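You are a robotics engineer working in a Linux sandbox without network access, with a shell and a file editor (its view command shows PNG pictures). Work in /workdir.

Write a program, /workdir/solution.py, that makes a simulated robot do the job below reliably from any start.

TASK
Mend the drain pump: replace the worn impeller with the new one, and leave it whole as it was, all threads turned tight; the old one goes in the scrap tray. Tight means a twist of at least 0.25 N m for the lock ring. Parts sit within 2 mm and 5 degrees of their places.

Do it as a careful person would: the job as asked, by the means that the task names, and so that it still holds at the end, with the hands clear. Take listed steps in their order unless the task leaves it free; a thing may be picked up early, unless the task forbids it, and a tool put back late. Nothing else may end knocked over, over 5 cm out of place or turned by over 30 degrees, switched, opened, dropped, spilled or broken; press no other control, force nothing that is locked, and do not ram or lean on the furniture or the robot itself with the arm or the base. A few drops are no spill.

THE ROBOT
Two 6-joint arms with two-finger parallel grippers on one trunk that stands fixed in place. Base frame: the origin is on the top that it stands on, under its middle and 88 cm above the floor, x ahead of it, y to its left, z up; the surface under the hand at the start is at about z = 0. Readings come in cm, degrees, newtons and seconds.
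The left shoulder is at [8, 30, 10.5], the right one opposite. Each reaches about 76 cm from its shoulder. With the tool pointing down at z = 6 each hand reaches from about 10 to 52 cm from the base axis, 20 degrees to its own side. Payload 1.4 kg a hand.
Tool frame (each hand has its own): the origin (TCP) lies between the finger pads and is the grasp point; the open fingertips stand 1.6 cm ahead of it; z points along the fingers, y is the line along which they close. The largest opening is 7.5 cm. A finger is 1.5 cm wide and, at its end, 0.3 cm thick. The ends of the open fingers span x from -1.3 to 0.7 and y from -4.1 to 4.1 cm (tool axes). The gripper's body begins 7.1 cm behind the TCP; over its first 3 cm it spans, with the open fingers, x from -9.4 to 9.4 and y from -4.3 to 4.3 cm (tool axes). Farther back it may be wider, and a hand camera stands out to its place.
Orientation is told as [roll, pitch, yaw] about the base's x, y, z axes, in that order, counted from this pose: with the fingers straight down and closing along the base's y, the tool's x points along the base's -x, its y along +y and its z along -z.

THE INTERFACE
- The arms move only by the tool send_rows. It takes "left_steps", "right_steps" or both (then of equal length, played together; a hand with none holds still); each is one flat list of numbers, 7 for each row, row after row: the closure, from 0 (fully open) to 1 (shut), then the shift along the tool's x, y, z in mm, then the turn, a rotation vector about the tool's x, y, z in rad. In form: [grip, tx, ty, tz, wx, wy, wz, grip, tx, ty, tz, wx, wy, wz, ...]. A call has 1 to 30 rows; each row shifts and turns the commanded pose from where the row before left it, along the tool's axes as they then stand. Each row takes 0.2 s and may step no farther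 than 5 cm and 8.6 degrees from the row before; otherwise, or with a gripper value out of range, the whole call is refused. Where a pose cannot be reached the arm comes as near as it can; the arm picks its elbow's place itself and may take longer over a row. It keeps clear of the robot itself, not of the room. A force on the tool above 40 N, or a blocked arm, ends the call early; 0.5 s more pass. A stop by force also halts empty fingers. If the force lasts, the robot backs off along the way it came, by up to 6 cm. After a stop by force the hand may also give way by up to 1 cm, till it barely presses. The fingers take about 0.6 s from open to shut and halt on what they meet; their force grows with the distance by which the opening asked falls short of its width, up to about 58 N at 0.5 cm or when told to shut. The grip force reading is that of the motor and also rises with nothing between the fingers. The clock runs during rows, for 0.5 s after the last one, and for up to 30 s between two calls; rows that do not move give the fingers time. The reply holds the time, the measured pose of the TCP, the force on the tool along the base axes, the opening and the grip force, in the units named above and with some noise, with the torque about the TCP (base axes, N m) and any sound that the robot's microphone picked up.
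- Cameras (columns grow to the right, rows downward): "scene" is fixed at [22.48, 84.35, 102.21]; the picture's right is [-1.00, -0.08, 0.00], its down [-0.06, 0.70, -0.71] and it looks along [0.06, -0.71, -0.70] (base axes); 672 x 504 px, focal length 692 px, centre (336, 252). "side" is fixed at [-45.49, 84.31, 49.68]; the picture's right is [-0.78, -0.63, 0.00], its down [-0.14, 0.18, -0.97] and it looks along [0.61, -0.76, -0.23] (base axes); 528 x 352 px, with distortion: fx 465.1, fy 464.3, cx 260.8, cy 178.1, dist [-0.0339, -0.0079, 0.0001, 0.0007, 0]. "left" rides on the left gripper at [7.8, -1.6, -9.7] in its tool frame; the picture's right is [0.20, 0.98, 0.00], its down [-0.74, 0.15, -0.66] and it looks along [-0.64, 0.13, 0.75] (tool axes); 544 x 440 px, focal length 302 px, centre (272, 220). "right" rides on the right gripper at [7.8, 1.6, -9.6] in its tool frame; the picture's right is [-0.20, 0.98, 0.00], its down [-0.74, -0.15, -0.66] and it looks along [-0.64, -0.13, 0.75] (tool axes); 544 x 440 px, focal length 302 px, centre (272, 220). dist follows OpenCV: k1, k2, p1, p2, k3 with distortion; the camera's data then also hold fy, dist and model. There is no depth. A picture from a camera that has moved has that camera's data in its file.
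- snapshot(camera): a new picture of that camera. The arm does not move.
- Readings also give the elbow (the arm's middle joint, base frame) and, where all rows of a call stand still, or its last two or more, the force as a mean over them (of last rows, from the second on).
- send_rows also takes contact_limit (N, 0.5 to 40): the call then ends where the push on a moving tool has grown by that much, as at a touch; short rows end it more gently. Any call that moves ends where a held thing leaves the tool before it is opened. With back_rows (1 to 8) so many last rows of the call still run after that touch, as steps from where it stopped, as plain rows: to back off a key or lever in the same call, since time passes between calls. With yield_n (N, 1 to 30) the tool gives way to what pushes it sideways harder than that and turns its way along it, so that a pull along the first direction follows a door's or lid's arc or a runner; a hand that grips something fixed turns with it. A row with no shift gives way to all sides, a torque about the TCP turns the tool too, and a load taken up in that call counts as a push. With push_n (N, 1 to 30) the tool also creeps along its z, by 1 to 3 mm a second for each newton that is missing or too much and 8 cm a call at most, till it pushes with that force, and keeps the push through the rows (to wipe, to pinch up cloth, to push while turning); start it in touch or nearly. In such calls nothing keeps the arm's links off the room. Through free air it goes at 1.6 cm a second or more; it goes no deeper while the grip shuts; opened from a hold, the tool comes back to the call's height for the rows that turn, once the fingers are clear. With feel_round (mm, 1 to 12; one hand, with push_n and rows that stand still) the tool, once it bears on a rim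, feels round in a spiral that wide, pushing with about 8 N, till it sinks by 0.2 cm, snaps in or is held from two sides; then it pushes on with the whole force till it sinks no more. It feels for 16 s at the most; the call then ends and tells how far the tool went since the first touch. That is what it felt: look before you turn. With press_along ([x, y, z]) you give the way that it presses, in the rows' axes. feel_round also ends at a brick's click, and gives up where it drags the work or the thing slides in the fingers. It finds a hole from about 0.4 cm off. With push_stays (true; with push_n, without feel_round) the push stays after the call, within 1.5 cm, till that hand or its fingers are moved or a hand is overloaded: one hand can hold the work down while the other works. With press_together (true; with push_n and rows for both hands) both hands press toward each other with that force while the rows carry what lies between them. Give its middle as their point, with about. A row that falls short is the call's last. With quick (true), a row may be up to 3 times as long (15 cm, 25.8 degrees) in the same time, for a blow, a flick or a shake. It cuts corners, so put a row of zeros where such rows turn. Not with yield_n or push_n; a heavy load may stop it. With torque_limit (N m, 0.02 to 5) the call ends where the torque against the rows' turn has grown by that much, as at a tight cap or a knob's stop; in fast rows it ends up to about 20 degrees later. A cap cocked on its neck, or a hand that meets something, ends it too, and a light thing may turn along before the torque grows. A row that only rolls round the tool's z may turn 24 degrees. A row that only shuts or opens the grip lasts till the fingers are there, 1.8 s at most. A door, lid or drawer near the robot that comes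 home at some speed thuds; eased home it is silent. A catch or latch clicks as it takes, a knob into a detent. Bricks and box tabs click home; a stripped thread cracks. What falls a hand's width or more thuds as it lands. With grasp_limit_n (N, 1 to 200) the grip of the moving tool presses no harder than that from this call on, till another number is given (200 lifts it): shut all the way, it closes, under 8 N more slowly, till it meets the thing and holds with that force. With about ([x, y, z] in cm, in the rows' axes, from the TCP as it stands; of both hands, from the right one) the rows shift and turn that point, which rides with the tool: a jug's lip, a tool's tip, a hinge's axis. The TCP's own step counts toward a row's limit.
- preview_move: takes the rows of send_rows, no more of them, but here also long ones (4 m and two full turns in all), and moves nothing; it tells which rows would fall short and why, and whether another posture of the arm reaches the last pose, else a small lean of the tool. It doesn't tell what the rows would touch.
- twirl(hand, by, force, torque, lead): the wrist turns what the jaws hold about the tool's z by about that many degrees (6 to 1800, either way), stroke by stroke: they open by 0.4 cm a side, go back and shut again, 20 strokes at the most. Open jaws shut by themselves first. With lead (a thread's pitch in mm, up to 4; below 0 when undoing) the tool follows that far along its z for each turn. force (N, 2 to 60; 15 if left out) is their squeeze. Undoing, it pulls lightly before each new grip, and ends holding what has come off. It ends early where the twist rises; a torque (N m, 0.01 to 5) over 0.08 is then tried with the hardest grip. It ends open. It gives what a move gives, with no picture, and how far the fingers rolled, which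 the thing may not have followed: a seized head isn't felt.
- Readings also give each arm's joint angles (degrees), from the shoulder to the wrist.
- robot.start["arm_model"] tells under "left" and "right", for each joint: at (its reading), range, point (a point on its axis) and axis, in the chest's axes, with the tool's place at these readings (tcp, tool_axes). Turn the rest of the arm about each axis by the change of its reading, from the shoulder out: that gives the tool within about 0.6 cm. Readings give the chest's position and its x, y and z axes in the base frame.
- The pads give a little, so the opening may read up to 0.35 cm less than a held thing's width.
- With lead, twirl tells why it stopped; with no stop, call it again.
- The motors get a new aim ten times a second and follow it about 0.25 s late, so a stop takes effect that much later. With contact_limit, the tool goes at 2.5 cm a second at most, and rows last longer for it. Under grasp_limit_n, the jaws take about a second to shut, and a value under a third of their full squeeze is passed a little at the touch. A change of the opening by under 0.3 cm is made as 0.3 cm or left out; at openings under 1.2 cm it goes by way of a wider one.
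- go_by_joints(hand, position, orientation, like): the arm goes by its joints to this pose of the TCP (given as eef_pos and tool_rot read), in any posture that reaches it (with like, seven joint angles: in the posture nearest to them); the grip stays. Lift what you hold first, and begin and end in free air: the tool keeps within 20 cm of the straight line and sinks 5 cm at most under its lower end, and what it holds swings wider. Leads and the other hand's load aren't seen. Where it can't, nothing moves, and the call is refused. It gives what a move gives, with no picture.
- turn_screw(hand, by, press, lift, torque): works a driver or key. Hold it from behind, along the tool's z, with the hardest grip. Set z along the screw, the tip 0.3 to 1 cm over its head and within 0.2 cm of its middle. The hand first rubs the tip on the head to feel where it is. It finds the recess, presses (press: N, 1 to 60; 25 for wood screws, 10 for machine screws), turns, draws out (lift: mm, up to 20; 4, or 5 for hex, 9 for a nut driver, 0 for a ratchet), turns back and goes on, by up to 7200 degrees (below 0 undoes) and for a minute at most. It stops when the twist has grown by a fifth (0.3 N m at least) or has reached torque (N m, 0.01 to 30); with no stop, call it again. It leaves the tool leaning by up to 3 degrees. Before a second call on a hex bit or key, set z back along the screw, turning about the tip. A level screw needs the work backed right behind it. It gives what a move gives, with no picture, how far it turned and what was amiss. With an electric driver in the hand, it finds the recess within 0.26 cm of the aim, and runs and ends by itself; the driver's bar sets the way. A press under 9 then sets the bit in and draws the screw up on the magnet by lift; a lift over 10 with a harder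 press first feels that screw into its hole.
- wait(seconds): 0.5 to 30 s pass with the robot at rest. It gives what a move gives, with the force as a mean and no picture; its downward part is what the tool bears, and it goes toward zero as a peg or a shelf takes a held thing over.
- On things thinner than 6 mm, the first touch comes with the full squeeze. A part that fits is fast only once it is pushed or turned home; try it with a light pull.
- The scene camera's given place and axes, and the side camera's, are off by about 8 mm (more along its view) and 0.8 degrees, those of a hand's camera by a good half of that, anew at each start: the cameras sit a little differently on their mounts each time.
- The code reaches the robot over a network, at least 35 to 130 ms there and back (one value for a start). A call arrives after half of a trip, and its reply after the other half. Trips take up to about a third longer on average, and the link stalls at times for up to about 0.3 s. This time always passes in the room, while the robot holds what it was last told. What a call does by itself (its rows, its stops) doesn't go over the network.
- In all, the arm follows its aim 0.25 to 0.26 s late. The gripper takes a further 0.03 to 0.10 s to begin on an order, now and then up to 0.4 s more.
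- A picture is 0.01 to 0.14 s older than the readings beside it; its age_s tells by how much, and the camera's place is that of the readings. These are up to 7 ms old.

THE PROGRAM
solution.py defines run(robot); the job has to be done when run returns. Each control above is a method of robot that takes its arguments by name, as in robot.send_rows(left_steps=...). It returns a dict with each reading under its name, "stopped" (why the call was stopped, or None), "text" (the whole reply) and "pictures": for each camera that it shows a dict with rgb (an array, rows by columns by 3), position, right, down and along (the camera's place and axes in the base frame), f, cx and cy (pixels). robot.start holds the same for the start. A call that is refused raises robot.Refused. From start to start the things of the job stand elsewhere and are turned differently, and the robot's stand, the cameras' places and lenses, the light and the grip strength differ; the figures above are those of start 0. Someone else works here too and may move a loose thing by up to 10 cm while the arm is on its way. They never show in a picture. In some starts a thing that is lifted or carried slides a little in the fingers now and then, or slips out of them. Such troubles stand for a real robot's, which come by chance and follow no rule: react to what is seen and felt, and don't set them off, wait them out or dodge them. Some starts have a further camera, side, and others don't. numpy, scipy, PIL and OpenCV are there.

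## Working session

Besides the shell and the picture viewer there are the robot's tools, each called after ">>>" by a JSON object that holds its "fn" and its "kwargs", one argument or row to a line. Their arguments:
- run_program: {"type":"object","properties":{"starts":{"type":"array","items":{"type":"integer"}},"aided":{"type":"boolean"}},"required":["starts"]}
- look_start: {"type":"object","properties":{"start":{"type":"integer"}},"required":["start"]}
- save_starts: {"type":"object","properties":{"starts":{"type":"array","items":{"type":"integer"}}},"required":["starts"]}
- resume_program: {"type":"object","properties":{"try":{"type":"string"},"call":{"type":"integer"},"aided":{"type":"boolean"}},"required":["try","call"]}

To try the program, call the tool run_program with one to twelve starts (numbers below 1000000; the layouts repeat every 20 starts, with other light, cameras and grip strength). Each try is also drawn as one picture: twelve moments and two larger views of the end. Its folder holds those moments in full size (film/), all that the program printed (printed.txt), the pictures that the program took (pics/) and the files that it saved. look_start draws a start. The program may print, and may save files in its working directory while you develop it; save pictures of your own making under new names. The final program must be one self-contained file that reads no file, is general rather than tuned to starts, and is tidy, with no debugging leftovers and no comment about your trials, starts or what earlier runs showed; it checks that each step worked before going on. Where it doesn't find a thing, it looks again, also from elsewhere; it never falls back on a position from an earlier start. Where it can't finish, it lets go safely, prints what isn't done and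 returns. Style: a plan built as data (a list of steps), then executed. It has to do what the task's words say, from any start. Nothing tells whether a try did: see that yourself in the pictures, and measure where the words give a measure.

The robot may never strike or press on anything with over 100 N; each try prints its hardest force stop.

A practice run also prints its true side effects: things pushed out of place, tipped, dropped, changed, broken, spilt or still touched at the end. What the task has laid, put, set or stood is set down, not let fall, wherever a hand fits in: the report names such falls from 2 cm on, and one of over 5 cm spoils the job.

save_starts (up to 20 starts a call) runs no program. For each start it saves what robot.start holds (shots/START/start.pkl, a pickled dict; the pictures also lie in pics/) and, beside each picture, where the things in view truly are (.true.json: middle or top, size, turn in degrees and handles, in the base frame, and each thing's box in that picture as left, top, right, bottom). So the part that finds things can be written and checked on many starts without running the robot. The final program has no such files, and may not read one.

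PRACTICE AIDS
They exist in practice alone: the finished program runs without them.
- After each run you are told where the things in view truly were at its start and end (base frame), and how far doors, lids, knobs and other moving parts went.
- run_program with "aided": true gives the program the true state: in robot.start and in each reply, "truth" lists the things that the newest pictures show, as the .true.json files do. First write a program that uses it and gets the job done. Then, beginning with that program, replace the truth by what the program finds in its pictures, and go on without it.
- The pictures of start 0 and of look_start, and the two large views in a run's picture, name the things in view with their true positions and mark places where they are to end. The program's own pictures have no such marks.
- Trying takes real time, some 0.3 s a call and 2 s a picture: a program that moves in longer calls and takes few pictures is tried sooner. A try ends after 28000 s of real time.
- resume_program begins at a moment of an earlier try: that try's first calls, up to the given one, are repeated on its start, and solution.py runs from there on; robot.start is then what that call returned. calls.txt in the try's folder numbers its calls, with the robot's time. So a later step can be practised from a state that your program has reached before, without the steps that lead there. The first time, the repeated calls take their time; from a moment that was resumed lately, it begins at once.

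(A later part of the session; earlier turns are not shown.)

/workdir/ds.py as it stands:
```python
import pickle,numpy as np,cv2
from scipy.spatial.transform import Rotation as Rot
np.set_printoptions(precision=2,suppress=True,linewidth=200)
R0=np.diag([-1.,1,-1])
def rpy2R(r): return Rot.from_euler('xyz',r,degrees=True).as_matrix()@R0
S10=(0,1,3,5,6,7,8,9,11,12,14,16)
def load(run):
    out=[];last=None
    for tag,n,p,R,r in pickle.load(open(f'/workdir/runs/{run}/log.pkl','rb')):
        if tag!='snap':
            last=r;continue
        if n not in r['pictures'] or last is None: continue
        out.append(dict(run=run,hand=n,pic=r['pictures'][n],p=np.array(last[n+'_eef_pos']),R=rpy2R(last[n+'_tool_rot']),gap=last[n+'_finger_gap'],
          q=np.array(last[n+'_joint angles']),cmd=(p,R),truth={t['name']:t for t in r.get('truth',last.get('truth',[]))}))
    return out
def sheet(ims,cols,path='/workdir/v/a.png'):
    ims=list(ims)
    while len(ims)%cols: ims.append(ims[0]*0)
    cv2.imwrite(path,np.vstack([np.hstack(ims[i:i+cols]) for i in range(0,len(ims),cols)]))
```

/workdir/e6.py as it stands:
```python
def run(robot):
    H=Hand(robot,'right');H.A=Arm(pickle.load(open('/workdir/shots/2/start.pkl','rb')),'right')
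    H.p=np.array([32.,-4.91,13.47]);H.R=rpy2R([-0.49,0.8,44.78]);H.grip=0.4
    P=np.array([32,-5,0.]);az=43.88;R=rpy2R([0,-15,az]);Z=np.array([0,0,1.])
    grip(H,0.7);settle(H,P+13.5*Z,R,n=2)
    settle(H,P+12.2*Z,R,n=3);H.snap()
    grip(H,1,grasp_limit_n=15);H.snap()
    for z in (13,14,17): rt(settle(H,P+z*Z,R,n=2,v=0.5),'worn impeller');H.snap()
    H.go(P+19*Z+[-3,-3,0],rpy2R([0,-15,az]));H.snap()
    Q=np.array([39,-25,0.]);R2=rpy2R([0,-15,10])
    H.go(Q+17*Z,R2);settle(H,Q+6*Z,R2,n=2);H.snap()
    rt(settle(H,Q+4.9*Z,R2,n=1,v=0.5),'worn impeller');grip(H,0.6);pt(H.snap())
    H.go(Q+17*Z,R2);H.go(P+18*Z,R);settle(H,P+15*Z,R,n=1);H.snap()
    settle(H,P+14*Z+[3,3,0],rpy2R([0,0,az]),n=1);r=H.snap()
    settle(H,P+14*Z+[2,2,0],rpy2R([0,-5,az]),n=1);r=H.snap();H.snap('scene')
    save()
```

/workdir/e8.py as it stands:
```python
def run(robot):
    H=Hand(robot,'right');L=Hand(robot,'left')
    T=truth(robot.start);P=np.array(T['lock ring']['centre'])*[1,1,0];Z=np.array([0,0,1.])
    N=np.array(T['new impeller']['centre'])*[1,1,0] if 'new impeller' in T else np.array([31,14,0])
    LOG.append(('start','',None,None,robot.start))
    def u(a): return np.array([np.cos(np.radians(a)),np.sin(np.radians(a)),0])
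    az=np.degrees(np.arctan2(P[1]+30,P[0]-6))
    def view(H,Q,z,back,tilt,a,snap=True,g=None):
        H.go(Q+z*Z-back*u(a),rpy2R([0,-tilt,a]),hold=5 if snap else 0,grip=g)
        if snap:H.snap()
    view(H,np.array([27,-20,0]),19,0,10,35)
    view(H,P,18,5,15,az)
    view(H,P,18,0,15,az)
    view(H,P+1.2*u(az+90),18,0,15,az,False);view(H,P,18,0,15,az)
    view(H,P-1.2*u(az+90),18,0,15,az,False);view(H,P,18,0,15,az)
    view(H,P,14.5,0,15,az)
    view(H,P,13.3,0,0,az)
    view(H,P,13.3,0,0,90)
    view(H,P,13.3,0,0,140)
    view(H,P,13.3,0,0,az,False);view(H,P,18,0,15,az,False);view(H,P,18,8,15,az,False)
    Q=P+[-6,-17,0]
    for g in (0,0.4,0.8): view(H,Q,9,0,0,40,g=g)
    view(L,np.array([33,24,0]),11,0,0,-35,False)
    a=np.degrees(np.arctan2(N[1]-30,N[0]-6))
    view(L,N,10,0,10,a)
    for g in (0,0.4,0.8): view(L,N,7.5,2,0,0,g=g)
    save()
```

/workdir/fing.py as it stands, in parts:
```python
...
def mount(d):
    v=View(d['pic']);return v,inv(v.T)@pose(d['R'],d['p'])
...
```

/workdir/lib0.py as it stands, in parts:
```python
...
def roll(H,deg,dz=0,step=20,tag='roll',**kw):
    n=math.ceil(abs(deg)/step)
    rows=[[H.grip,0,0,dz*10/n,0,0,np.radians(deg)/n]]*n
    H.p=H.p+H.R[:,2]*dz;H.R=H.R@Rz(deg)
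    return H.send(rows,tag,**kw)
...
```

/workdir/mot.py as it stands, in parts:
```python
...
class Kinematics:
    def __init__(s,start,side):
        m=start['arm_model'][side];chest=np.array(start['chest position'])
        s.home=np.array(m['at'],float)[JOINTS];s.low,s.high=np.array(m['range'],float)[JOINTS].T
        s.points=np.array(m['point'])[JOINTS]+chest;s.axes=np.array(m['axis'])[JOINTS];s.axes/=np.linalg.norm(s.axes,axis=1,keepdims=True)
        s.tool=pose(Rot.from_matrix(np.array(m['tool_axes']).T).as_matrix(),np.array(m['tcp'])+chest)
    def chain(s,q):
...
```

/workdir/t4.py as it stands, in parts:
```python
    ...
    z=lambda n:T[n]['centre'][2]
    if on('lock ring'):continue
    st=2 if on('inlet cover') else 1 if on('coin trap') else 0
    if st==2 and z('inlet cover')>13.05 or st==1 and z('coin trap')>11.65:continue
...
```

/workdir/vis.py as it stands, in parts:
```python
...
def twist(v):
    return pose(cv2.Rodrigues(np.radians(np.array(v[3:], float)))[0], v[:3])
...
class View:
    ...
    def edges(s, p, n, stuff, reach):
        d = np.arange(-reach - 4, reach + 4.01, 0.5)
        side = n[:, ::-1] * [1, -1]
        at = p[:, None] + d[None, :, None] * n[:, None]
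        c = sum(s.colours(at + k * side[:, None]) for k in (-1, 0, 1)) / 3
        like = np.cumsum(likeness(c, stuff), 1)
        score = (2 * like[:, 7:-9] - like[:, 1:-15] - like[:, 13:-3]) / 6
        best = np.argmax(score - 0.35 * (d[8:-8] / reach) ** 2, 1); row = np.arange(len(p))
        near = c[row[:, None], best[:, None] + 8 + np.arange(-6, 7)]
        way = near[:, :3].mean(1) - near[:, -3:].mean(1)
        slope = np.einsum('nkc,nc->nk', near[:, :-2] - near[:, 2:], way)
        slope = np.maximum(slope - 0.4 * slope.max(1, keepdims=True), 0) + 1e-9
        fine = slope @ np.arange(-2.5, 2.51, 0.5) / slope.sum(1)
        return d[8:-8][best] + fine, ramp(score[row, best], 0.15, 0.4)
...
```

```bash
cd /workdir
cat > core.py <<'E'
"""Mend the drain pump: open it, scrap the worn impeller, fit the new one and close it tight.

The hand cameras do the measuring. Outline models of the fingers, the pump and its parts are
fitted to their pictures: the fingers tell where a camera sits, the pump where a hand truly is.
Lengths are in cm and angles in degrees; a pose is a 4 x 4 matrix.
"""
import itertools
import math
from collections import namedtuple

import cv2
import numpy as np
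from numpy.linalg import inv, norm
from scipy.spatial.transform import Rotation


class Trouble(Exception):
    """A step that could not be done."""


class Dropped(Trouble):
    """The part is no longer between the fingers."""


# ---------------------------------------------------------------- geometry

def pose(rotation=np.eye(3), position=(0, 0, 0)):
    matrix = np.eye(4)
    matrix[:3, :3], matrix[:3, 3] = rotation, position
    return matrix


def shift(x=0.0, y=0.0, z=0.0):
    return pose(position=(x, y, z))


def turn(x=0.0, y=0.0, z=0.0):
    return pose(cv2.Rodrigues(np.radians(np.array([x, y, z], float)))[0])


def turn_vector(matrix):
    return np.degrees(Rotation.from_matrix(matrix[:3, :3]).as_rotvec())


def carry(matrix, points):
    return np.asarray(points) @ matrix[:3, :3].T + matrix[:3, 3]


def lifted(matrix, height):
    return shift(z=height) @ matrix


def standing(position, heading=0.0):
    return shift(*position) @ turn(z=heading)


def slant(matrix):
    """The angle between a pose's z axis and the vertical."""
    return math.degrees(math.acos(np.clip(matrix[2, 2], -1, 1)))


def between(start, goal, share):
    spin = turn_vector(inv(start) @ goal) * share
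    return pose((start @ turn(*spin))[:3, :3], start[:3, 3] + share * (goal[:3, 3] - start[:3, 3]))


def steps_between(start, goal, length, angle):
    return max(1, math.ceil(max(norm(goal[:3, 3] - start[:3, 3]) / length,
                                norm(turn_vector(inv(start) @ goal)) / angle)))


def ramp(value, low, high):
    return np.clip((value - low) / (high - low), 0, 1)


def grid(*axes):
    return np.stack(np.meshgrid(*axes, indexing="ij"), -1).reshape(-1, len(axes))


DOWN = turn(y=180)


# ---------------------------------------------------------------- models

Piece = namedtuple("Piece", "points stuff measured", defaults=(True,))
Part = namedtuple("Part", "name pieces radius height seat entry pinch width opening")


def lathe(*profile):
    """Points on a solid of revolution, from (radius, height) pairs."""
    angle = np.radians(np.arange(0, 360, 7.5))
    return np.vstack([np.c_[r * np.cos(angle), r * np.sin(angle), np.full(len(angle), z)] for r, z in profile])


def slab(half_x, half_y, corner, *profile):
    """Points on a box with round corners, from (inset, height) pairs."""
    angle = np.radians(np.arange(7.5, 360, 15))
    across = np.c_[np.cos(angle), np.sin(angle)]
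    middles = np.sign(across) * [half_x - corner, half_y - corner]
    return np.vstack([np.c_[middles + (corner - inset) * across, np.full(len(angle), z)] for inset, z in profile])


def spout(radius, start, end):
    return carry(shift(z=8.87) @ turn(x=90), lathe((radius, start), (radius, end)))


def placed(pieces, matrix, measured=True):
    return [Piece(carry(matrix, p.points), p.stuff, p.measured and measured) for p in pieces]


def fingers(gap):
    """The fingers and the gripper's body in the tool frame."""
    sections = [(1.6, -0.6, 0.58, 0.61, 0.01, 0.01, 0.29),
                (-1.0, -2.81, 1.05, 0.6, 0.05, 0.11, 0.73),
                (-5.5, -5.5, 0.5, 0.63, 0.25, 0.36, 2.59)]
    pieces = []
    for side in (-1, 1):
        cuts = [np.array([[far, gap / 2 + far_y, z], [near, gap / 2 + near_y, z],
                          [back, gap / 2 + thick, z], [0.6 * far, gap / 2 + thick, z]]) * [1, side, 1]
                for z, far, near, back, far_y, near_y, thick in sections]
        pieces += [Piece(np.vstack(pair), "dark") for pair in zip(cuts, cuts[1:])]
    return pieces + [Piece(grid((-4, 1.2), (-7, 7), (-5, -8)), "dark", False)]


def impeller(name, stuff):
    pieces = [Piece(lathe((1.7, 0), (1.7, 0.25)), stuff),
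              Piece(lathe((1.65, 0.35), (1.65, 1.1)), stuff, False),
              Piece(lathe((0.6, 1.1), (0.6, 3.35), (0.48, 3.5)), stuff)]
    return Part(name, pieces, radius=1.7, height=3.5, seat=8.5, entry=10.9, pinch=2.7, width=1.2, opening=2.3)


WORN = impeller("worn impeller", "brown")
NEW = impeller("new impeller", "white")
TRAP = Part("coin trap",
            [Piece(lathe((1.85, 0), (1.85, 0.6)), "blue", False),
             Piece(lathe((2.36, 0.6), (2.36, 0.9)), "blue"),
             Piece(lathe((1.16, 0.9), (1.16, 2.45), (1.0, 2.6)), "blue")],
            radius=2.35, height=2.6, seat=10.3, entry=10.9, pinch=1.9, width=2.3, opening=4.2)
COVER = Part("inlet cover",
             [Piece(lathe((2.4, 0), (2.4, 0.3)), "white"),
              Piece(lathe((1.64, 0.3), (1.64, 3.3), (1.5, 3.6)), "white"),
              Piece(lathe((1.26, 3.6)), "bore")],
             radius=2.35, height=3.6, seat=11.2, entry=12.9, pinch=2.0, width=3.2, opening=5.0)
RING = Part("lock ring", [Piece(lathe((2.92, 0), (2.98, 2.0)), "yellow")],
            radius=2.95, height=2.0, seat=10.0, entry=14.8, pinch=1.2, width=5.85, opening=7.5)
PITCH, THREAD = 0.3, 0.6
TUBE_ABOVE_RING = [Piece(lathe((1.64, 1.4), (1.64, 3.3), (1.5, 3.6)), "white"), COVER.pieces[2]]

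BOARD_TOP, BOARD_X, BOARD_Y = 0.9, (-12.5, 14.5), (-30.0, 30.0)
PUMP = [Piece(slab(5.5, 7.0, 0.25, (0.15, 0.95), (0, 1.1), (0, 2.2), (0.15, 2.4)), "plate"),
        Piece(grid((-2, 2), (2.5, 5.7), (2.6, 6.2)), "coil", False),
        Piece(grid((-2.6, 2.6), (-3.1, 3.1), (2.1, 6.3)), "dark", False),
        Piece(spout(0.75, 2.0, 5.63), "dark"),
        Piece(spout(0.84, 4.94, 5.23), "dark"),
        Piece(lathe((2.45, 7.9), (2.45, 10.85)), "dark")]
PUMP_BOXES = [((-6.4, -7.9, 0), (6.4, 7.9, 2.4)), ((-2.7, -3.2, 0), (2.7, 6.7, 6.4)),
              ((-0.9, -5.7, 8), (0.9, 0, 9.7)), ((-2.6, -2.6, 0), (2.6, 2.6, 14.8))]
TRAY = [Piece(slab(4.25, 5.5, 0.9, (0.2, 0), (0, 0.3), (0, 2.2)), "red")]
TRAY_FLOOR = 0.4


def likeness(colour, stuff):
    """How much colours look like a material, from 0 to 1."""
    red, green, blue = np.moveaxis(colour, -1, 0)
    light = np.maximum(np.maximum(red, green), blue) + 0.02
    warm = (red - blue) / light
    if stuff == "dark":
        return ramp(light, 0.48, 0.3) * ramp(abs(red - blue), 0.17, 0.1)
    if stuff == "bore":
        return ramp(light, 0.7, 0.3)
    if stuff == "plate":
        return ramp(warm, 0.06, -0.15) * ramp(light, 0.1, 0.2)
    if stuff == "yellow":
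        return ramp((green - blue) / light, 0.2, 0.6) * ramp(green / light, 0.6, 0.72)
    if stuff == "white":
        return ramp(abs(warm - 0.03), 0.3, 0.03) * ramp(light, 0.2, 0.36)
    if stuff == "blue":
        return ramp(warm, -0.25, -0.45) * ramp((blue - green) / light, 0.1, 0.22) * ramp(light, 0.08, 0.16)
    if stuff == "red":
        return ramp((red - green) / light, 0.3, 0.55)
    return (ramp(warm, 0.12, 0.28) * ramp((red - green) / light, 0.45, 0.3)
            * ramp(light, 0.1, 0.2) * ramp(light, 0.72, 0.5))


# ---------------------------------------------------------------- seeing

Fit = namedtuple("Fit", "pose support share")


class View:
    """One picture, with the means to find and fit outline models in it (all in the camera's frame)."""

    def __init__(self, picture):
        self.rgb = np.asarray(picture["rgb"], np.float32) / 255
        self.size = np.array(self.rgb.shape[1::-1])
        self.focal, self.centre = picture["f"], np.array([picture["cx"], picture["cy"]]) - 0.5
        axes = np.array([picture["right"], picture["down"], picture["along"]]).T
        self.camera = pose(Rotation.from_matrix(axes).as_matrix(), picture["position"])
        self.maps = {}

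    def pixels(self, points):
        return self.centre + self.focal * points[..., :2] / np.maximum(points[..., 2:], 0.5)

    def paint(self, pieces):
        """Which piece shows at each pixel (later ones lie in front), and each piece's hull."""
        shown, hulls = np.full(self.rgb.shape[:2], -1, np.int16), []
        for number, piece in enumerate(pieces):
            pixels = np.clip(self.pixels(piece.points), -2000, 2000)
            hull = cv2.convexHull(pixels.astype(np.float32), returnPoints=False)[:, 0]
            cv2.fillConvexPoly(shown, np.round(pixels[hull] * 16).astype(np.int32), number, shift=4)
            hulls.append(hull)
        return shown, hulls

    def outline(self, pieces):
        """Points along the visible outlines, their outward normals in the picture, and their materials."""
        shown, hulls = self.paint(pieces)
        stuffs = np.array([piece.stuff for piece in pieces] + [""])
        found = [(np.zeros((0, 3)), np.zeros((0, 2)), stuffs[:0])]
        for number, (piece, hull) in enumerate(zip(pieces, hulls)):
            if not piece.measured or piece.points[:, 2].min() < 1.0:
                continue
            first, second = piece.points[hull], piece.points[np.roll(hull, -1)]
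            edge = self.pixels(second) - self.pixels(first)
            length = norm(edge, axis=1) + 1e-9
            run = np.r_[0, np.cumsum(length)]
            stations = np.arange(0, run[-1], 3.0)
            index = np.searchsorted(run, stations, "right") - 1
            points = first[index] + ((stations - run[index]) / length[index])[:, None] * (second - first)[index]
            normals = edge[index, ::-1] * [1, -1] / length[index, None]
            pixels = self.pixels(points)
            keep = np.flatnonzero(((pixels > 5) & (pixels < self.size - 6)).all(1))
            inner, outer = (shown[tuple(np.round(pixels[keep] + d * normals[keep]).astype(int).T[::-1])]
                            for d in (-2, 3))
            keep = keep[(inner == number) & (outer < number) & (stuffs[outer] != piece.stuff)]
            found.append((points[keep], normals[keep], np.full(len(keep), piece.stuff)))
        return [np.concatenate(column) for column in zip(*found)]

    def edges(self, pixels, normals, stuffs, reach):
        """How far along each normal its material truly ends, and how clear that edge is."""
        offsets = np.arange(-reach - 4, reach + 4.01, 0.5)
        along = (pixels[:, None] + offsets[:, None] * normals[:, None]).astype(np.float32)
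        sideways = (normals[:, None, ::-1] * [1, -1]).astype(np.float32)
        colours = sum(cv2.remap(self.rgb, along + d * sideways, None, cv2.INTER_LINEAR,
                                borderMode=cv2.BORDER_REPLICATE) for d in (-1, 0, 1)) / 3
        total = np.zeros(colours.shape[:2])
        for stuff in set(stuffs):
            total[stuffs == stuff] = np.cumsum(likeness(colours[stuffs == stuff], stuff), 1)
        contrast = (2 * total[:, 7:-9] - total[:, 1:-15] - total[:, 13:-3]) / 6
        best, row = np.argmax(contrast - 0.3 * (offsets[8:-8] / reach) ** 2, 1), np.arange(len(pixels))
        near = colours[row[:, None], best[:, None] + np.arange(2, 15)]
        slope = np.einsum("nkc,nc->nk", near[:, :-2] - near[:, 2:], near[:, :3].mean(1) - near[:, -3:].mean(1))
        slope = np.maximum(slope - 0.4 * slope.max(1, keepdims=True), 0) + 1e-9
        fine = slope @ np.arange(-2.5, 2.6, 0.5) / slope.sum(1)
        return offsets[8:-8][best] + fine, ramp(contrast[row, best], 0.12, 0.35)

    def fit(self, pieces, guess, spread, pivot=0.0, behind=(), before=(), reach=10):
        """The pose near `guess` that lays the pieces' outlines on the picture's edges.

        `spread` is the guess's uncertainty along and about its own axes, at height `pivot`.
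        """
        prior, change, current = np.asarray(spread, float) ** -2, np.zeros(6), guess
        for window in np.round(np.geomspace(reach, 2.5, 6) * 2) / 2:
            points, normals, stuffs = self.outline([*behind, *placed(pieces, current), *before])
            if len(points) < 8:
                return Fit(guess, 0, 0.0)
            misses, trust = self.edges(self.pixels(points), normals, stuffs, window)
            slopes = self.focal / points[:, 2:] * np.c_[normals, -(normals * points[:, :2]).sum(1) / points[:, 2]]
            arms = points - carry(current, [0, 0, pivot])
            rates = np.c_[slopes @ guess[:3, :3], np.radians(np.cross(arms, slopes)) @ guess[:3, :3]]
            step = np.zeros(6)
            for scale in np.geomspace(window / 2, max(window / 6, 0.6), 5):
                weight = trust / (1 + ((misses - rates @ step) / scale) ** 2) ** 2 / 1.5
                step = np.linalg.solve(rates.T @ (weight[:, None] * rates) + np.diag(prior),
                                       rates.T @ (weight * misses) - prior * change)
            change += step
            current = guess @ shift(*change[:3] + [0, 0, pivot]) @ turn(*change[3:]) @ shift(z=-pivot)
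        support = float(trust[abs(misses - rates @ step) < 1.2].sum())
        return Fit(current, support, support / len(points))

    def scan(self, pieces, guess, offsets, before=()):
        """The best of the poses `guess` moved by `offsets`, by the contrast across the outline, with its score."""
        points, normals, stuffs = self.outline(placed(pieces, guess))
        if len(points) < 15:
            return guess, 0.0
        hidden, score = self.paint(before)[0] >= 0, np.zeros(len(offsets))
        for stuff in set(stuffs):
            if stuff not in self.maps:
                self.maps[stuff] = cv2.GaussianBlur(likeness(self.rgb, stuff), (0, 0), 1.5)
            image = np.where(hidden, np.float32("nan"), self.maps[stuff])
            pixels = self.pixels(points[stuffs == stuff] + offsets[:, None])
            inner, outer = (cv2.remap(image, (pixels + d * normals[stuffs == stuff]).astype(np.float32), None,
                                      cv2.INTER_NEAREST, borderValue=math.nan) for d in (-3, 4))
            score += np.nansum(inner - outer, 1)
        best = np.argmax(score)
        return shift(*offsets[best]) @ guess, score[best] / max(len(points), 40)

    def search(self, pieces, frame, guesses, spread, span=2.5, pivot=0.0, behind=(), before=(), tries=3):
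        """Fits, best first, from the likeliest places within `span` of the guesses, which are given in `frame`."""
        offsets = grid(*[np.linspace(-span, span, 19)] * 2) @ frame[:3, :2].T
        scans = sorted((self.scan(pieces, frame @ guess, offsets, before) for guess in guesses), key=lambda s: -s[1])
        fits = [self.fit(pieces, start, spread, pivot, behind, before, reach=12) for start, _ in scans[:tries]]
        return sorted(fits, key=lambda fit: -fit.support * fit.share)


# ---------------------------------------------------------------- moving

JOINTS = [0, 1, 3, 4, 5, 6]
DEAD_BANDS = np.array([0.5, 1.25, 1.2, 0.9, 0.85, 0.9])
FULL_GAP = 7.5


class Linkage:
    """An arm's kinematics."""

    def __init__(self, start, side):
        model, chest = start["arm_model"][side], np.array(start["chest position"])
        self.home = np.array(model["at"], float)[JOINTS]
        self.low, self.high = np.array(model["range"], float)[JOINTS].T
        self.low[1], self.high[2] = -34.0, 145.5  # folded further, the arm would meet itself
        self.points, axes = np.array(model["point"])[JOINTS] + chest, np.array(model["axis"])[JOINTS]
        self.axes = axes / norm(axes, axis=1, keepdims=True)
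        self.tool = pose(Rotation.from_matrix(np.array(model["tool_axes"]).T).as_matrix(), model["tcp"] + chest)

    def chain(self, angles):
        """The tool's pose, and its rates of shift and turn for each joint."""
        frame, axes, points = np.eye(4), [], []
        for axis, point, angle in zip(self.axes, self.points, angles - self.home):
            axes.append(frame[:3, :3] @ axis)
            points.append(carry(frame, point))
            rotation = turn(*axis * angle)[:3, :3]
            frame = frame @ pose(rotation, point - rotation @ point)
        frame = frame @ self.tool
        return frame, np.c_[np.radians(np.cross(axes, frame[:3, 3] - points)), axes].T

    def solve(self, goal, angles):
        """Joint angles for a pose, or None."""
        for _ in range(30):
            frame, rates = self.chain(angles)
            miss = np.r_[goal[:3, 3] - frame[:3, 3], turn_vector(goal @ inv(frame))]
            if abs(miss).max() < 1e-3:
                return angles
            step = np.linalg.solve(rates.T @ rates + 1e-6 * np.eye(6), rates.T @ miss)
            angles = angles + step * min(1, 20 / abs(step).max())
        return None


class Arm:
    """An arm that moves to true poses, allowing for its joints' friction and its readings' errors."""

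    def __init__(self, robot, side):
        self.robot, self.side, self.links = robot, side, Linkage(robot.start, side)
        self.bias, self.offset, self.angles = np.zeros(6), np.zeros(3), self.links.home
        self.opening, self.squeeze, self.calibrated = FULL_GAP, 20, False
        self.command = self.take(robot.start)
        self.mount = inv(View(robot.start["pictures"][side]).camera) @ self.command
        self.base = self.links.points[0, :2]

    def take(self, reply):
        """Notes a reply's readings and returns the pose as read."""
        rotation = Rotation.from_euler("xyz", reply[self.side + "_tool_rot"], degrees=True).as_matrix()
        read = pose(rotation, reply[self.side + "_eef_pos"]) @ DOWN
        self.angles = self.links.solve(read, self.angles)
        self.gap, self.torque = reply[self.side + "_finger_gap"], np.array(reply[self.side + "_torque"])
        return read

    @property
    def tool(self):
        return shift(*self.offset) @ self.links.chain(self.angles + self.bias)[0]

    @property
    def eye(self):
        """The world as the hand's camera has it."""
        return self.mount @ inv(self.tool)

    def correct(self, true):
        """Takes on a measured tool pose as errors of the wrist's joints and a shift."""
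        for _ in range(3):
            frame, rates = self.links.chain(self.angles + self.bias)
            self.bias[3:] += np.linalg.solve(rates[3:, 3:], turn_vector(true @ inv(frame)))
        self.offset += true[:3, 3] - self.tool[:3, 3]

    def heading(self, position):
        x, y = position[:2] - self.base
        return math.degrees(math.atan2(y, x))

    def angles_for(self, goal, near, margin=0.0):
        angles = self.links.solve(shift(*-self.offset) @ goal, near + self.bias)
        if angles is None:
            return None
        angles = angles - self.bias
        return angles if np.all((angles > self.links.low + margin) & (angles < self.links.high - margin)) else None

    def reaches(self, *goals):
        return all(self.angles_for(goal, self.links.home, margin=3.0) is not None for goal in goals)

    def send(self, rows, **options):
        """Plays rows and returns why they were stopped, if they were."""
        closure = float(np.clip(1 - self.opening / FULL_GAP, 0, 1))
        for first in range(0, len(rows), 30):
            steps = [float(value) for row in rows[first:first + 30] for value in (closure, *row)]
            reply = self.robot.send_rows(**{self.side + "_steps": steps}, grasp_limit_n=self.squeeze, **options)
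            read = self.take(reply)
            if reply["stopped"] or "out of reach" in reply["text"]:
                self.command = read
                return reply["stopped"] or "out of reach"
        return None

    def follow(self, path, rest=2, **options):
        """Moves through joint angles, leading each joint by its dead band."""
        rows, lead, last = [], np.zeros(6), self.angles
        for angles in path:
            lead, last = np.clip(lead + (angles - last) / 0.15, -1, 1), angles
            start = self.command
            goal = self.links.chain(np.clip(angles + lead * DEAD_BANDS, self.links.low, self.links.high))[0]
            count = steps_between(start, goal, 4.5, 8.0)
            for step in range(count):
                frame = between(start, goal, (step + 1) / count)
                change, self.command = inv(self.command) @ frame, frame
                rows.append(np.r_[10 * change[:3, 3], np.radians(turn_vector(change))])
        return self.send(rows + [np.zeros(6)] * rest, **options)

    def go(self, *goals, pace=2.5, spin=5.0, **options):
        """Moves the tool along straight lines through the poses."""
        path, here = [self.angles], self.tool
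        for goal in goals:
            count = steps_between(here, goal, pace, spin)
            for share in np.arange(1, count + 1) / count:
                if goal is goals[-1]:
                    share = (share + math.sin(share * math.pi / 2)) / 2
                path.append(self.angles_for(between(here, goal, share), path[-1], margin=-1.5))
                if path[-1] is None:
                    raise Trouble(f"the {self.side} arm cannot reach a pose on its way")
            here = goal
        return self.follow(path[1:], **options)

    def grip(self, opening, squeeze=None):
        self.opening, self.squeeze = opening, squeeze or self.squeeze
        self.send([np.zeros(6)] * 3)

    def look(self):
        return View(self.robot.snapshot(camera=self.side)["pictures"][self.side])

    def blinkers(self):
        """What the gripper hides from its camera."""
        return placed(fingers(self.gap), self.mount, measured=False)

    def calibrate(self, view):
        """Finds from the open fingers how the camera sits on the hand."""
        offsets = grid(*[np.linspace(-1.4, 1.4, 29)] * 2, [0])
        start, _ = view.scan(fingers(self.gap), self.mount, offsets)
        fit = view.fit(fingers(self.gap), start, [0.3, 0.3, 0.4, 0.25, 0.25, 0.25], pivot=1.0, reach=12)
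        fit = view.fit(fingers(self.gap), fit.pose, [0.3, 0.3, 0.4, 0.1, 0.1, 0.1], pivot=1.0, reach=5)
        self.calibrated = fit.share > 0.5
        if self.calibrated:
            self.mount = fit.pose
E
cat > t6.py <<'E'
import core as c,pickle,numpy as np,time
from ds import *
import fing,vis
FG,FL=pickle.load(open('fing.pkl','rb'))
class R:pass
for si,s in enumerate(S10):
    D=load(f'010_start{s}');r=R();r.start=pickle.load(open(f'shots/{s}/start.pkl','rb'))
    for h,ids,ml,i0 in(('right',(0,1,9),FL[2*si],9),('left',(12,),FL[2*si+1],12)):
        ref=vis.twist(ml)@fing.mount(D[i0])[1];o=[]
        for i in ids:
            a=c.Arm(r,h);a.calibrate(c.View(D[i]['pic']));d=np.linalg.inv(ref)@a.mount
            o.append(f"{int(a.calibrated)}{(d[:3,3]*10).round(1)}{np.linalg.norm(c.turn_vector(d)):.1f}")
        print(s,h,*o,end=' | ')
    print()
E
time python t6.py
```

```text
0 right 1[ 0.  -0.1 -0.1]0.1 1[ 0.  -0.1 -0.1]0.2 1[-0.  -0.1  0.1]0.1 | 0 left 1[ 0.  0. -0.]0.1 | 
1 right 1[-0.1  0.1 -0.1]0.4 1[-0.1  0.1  0. ]0.3 1[-0.1  0.1  0.1]0.3 | 1 left 1[ 0.1  0.1 -0. ]0.3 | 
3 right 1[ 0.2 -0.1 -0.2]0.3 1[ 0.1 -0.1 -0.1]0.1 1[ 0.  -0.   0.1]0.1 | 3 left 1[0.  0.  0.1]0.1 | 
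5 right 1[-0.2  0.1 -0. ]0.2 1[-0.2  0.   0.1]0.2 1[-0.1  0.1 -0. ]0.2 | 5 left 1[-0.1 -0.1  0.2]0.3 | 
6 right 1[-0.1 -0.1 -0. ]0.2 1[-0.2 -0.1  0.1]0.2 1[-0.1 -0.1  0.2]0.2 | 6 left 1[-0.1  0.   0.2]0.1 | 
7 right 1[ 0.  0. -0.]0.2 1[-0.   0.  -0.1]0.1 1[-0.   0.   0.1]0.1 | 7 left 1[-0.  -0.1 -0. ]0.2 | 
8 right 1[-0.   0.  -0.4]0.1 1[-0.1  0.  -0.1]0.1 1[-0.1  0.   0.1]0.0 | 8 left 1[-0.   0.1  0. ]0.2 | 
9 right 1[-0.  -0.1 -0.2]0.3 1[ 0.  -0.1 -0.2]0.2 1[-0.  -0.1  0.1]0.2 | 9 left 1[ 0.1  0.1 -0.1]0.3 | 
11 right 1[-0.1  0.1  0. ]0.3 1[-0.   0.1 -0. ]0.3 1[-0.   0.1  0. ]0.3 | 11 left 1[-0.  -0.   0.1]0.2 | 
12 right 1[-0.   0.1  0. ]0.3 1[-0.   0.1  0. ]0.3 1[-0.   0.1  0.2]0.3 | 12 left 1[0.  0.1 0. ]0.2 | 
14 right 1[-0.1 -0.2  0.1]0.3 1[ 0.1 -0.2 -0.4]0.4 1[-0.  -0.1  0.1]0.3 | 14 left 1[ 0.  -0.   0.1]0.2 | 
16 right 1[-0.1  0.2 -0.1]0.2 1[-0.1  0.1 -0.1]0.2 1[-0.   0.1 -0. ]0.1 | 16 left 1[-0.  -0.1  0. ]0.2 | 
real	0m1.745s
user	0m1.666s
sys	0m0.239s
```

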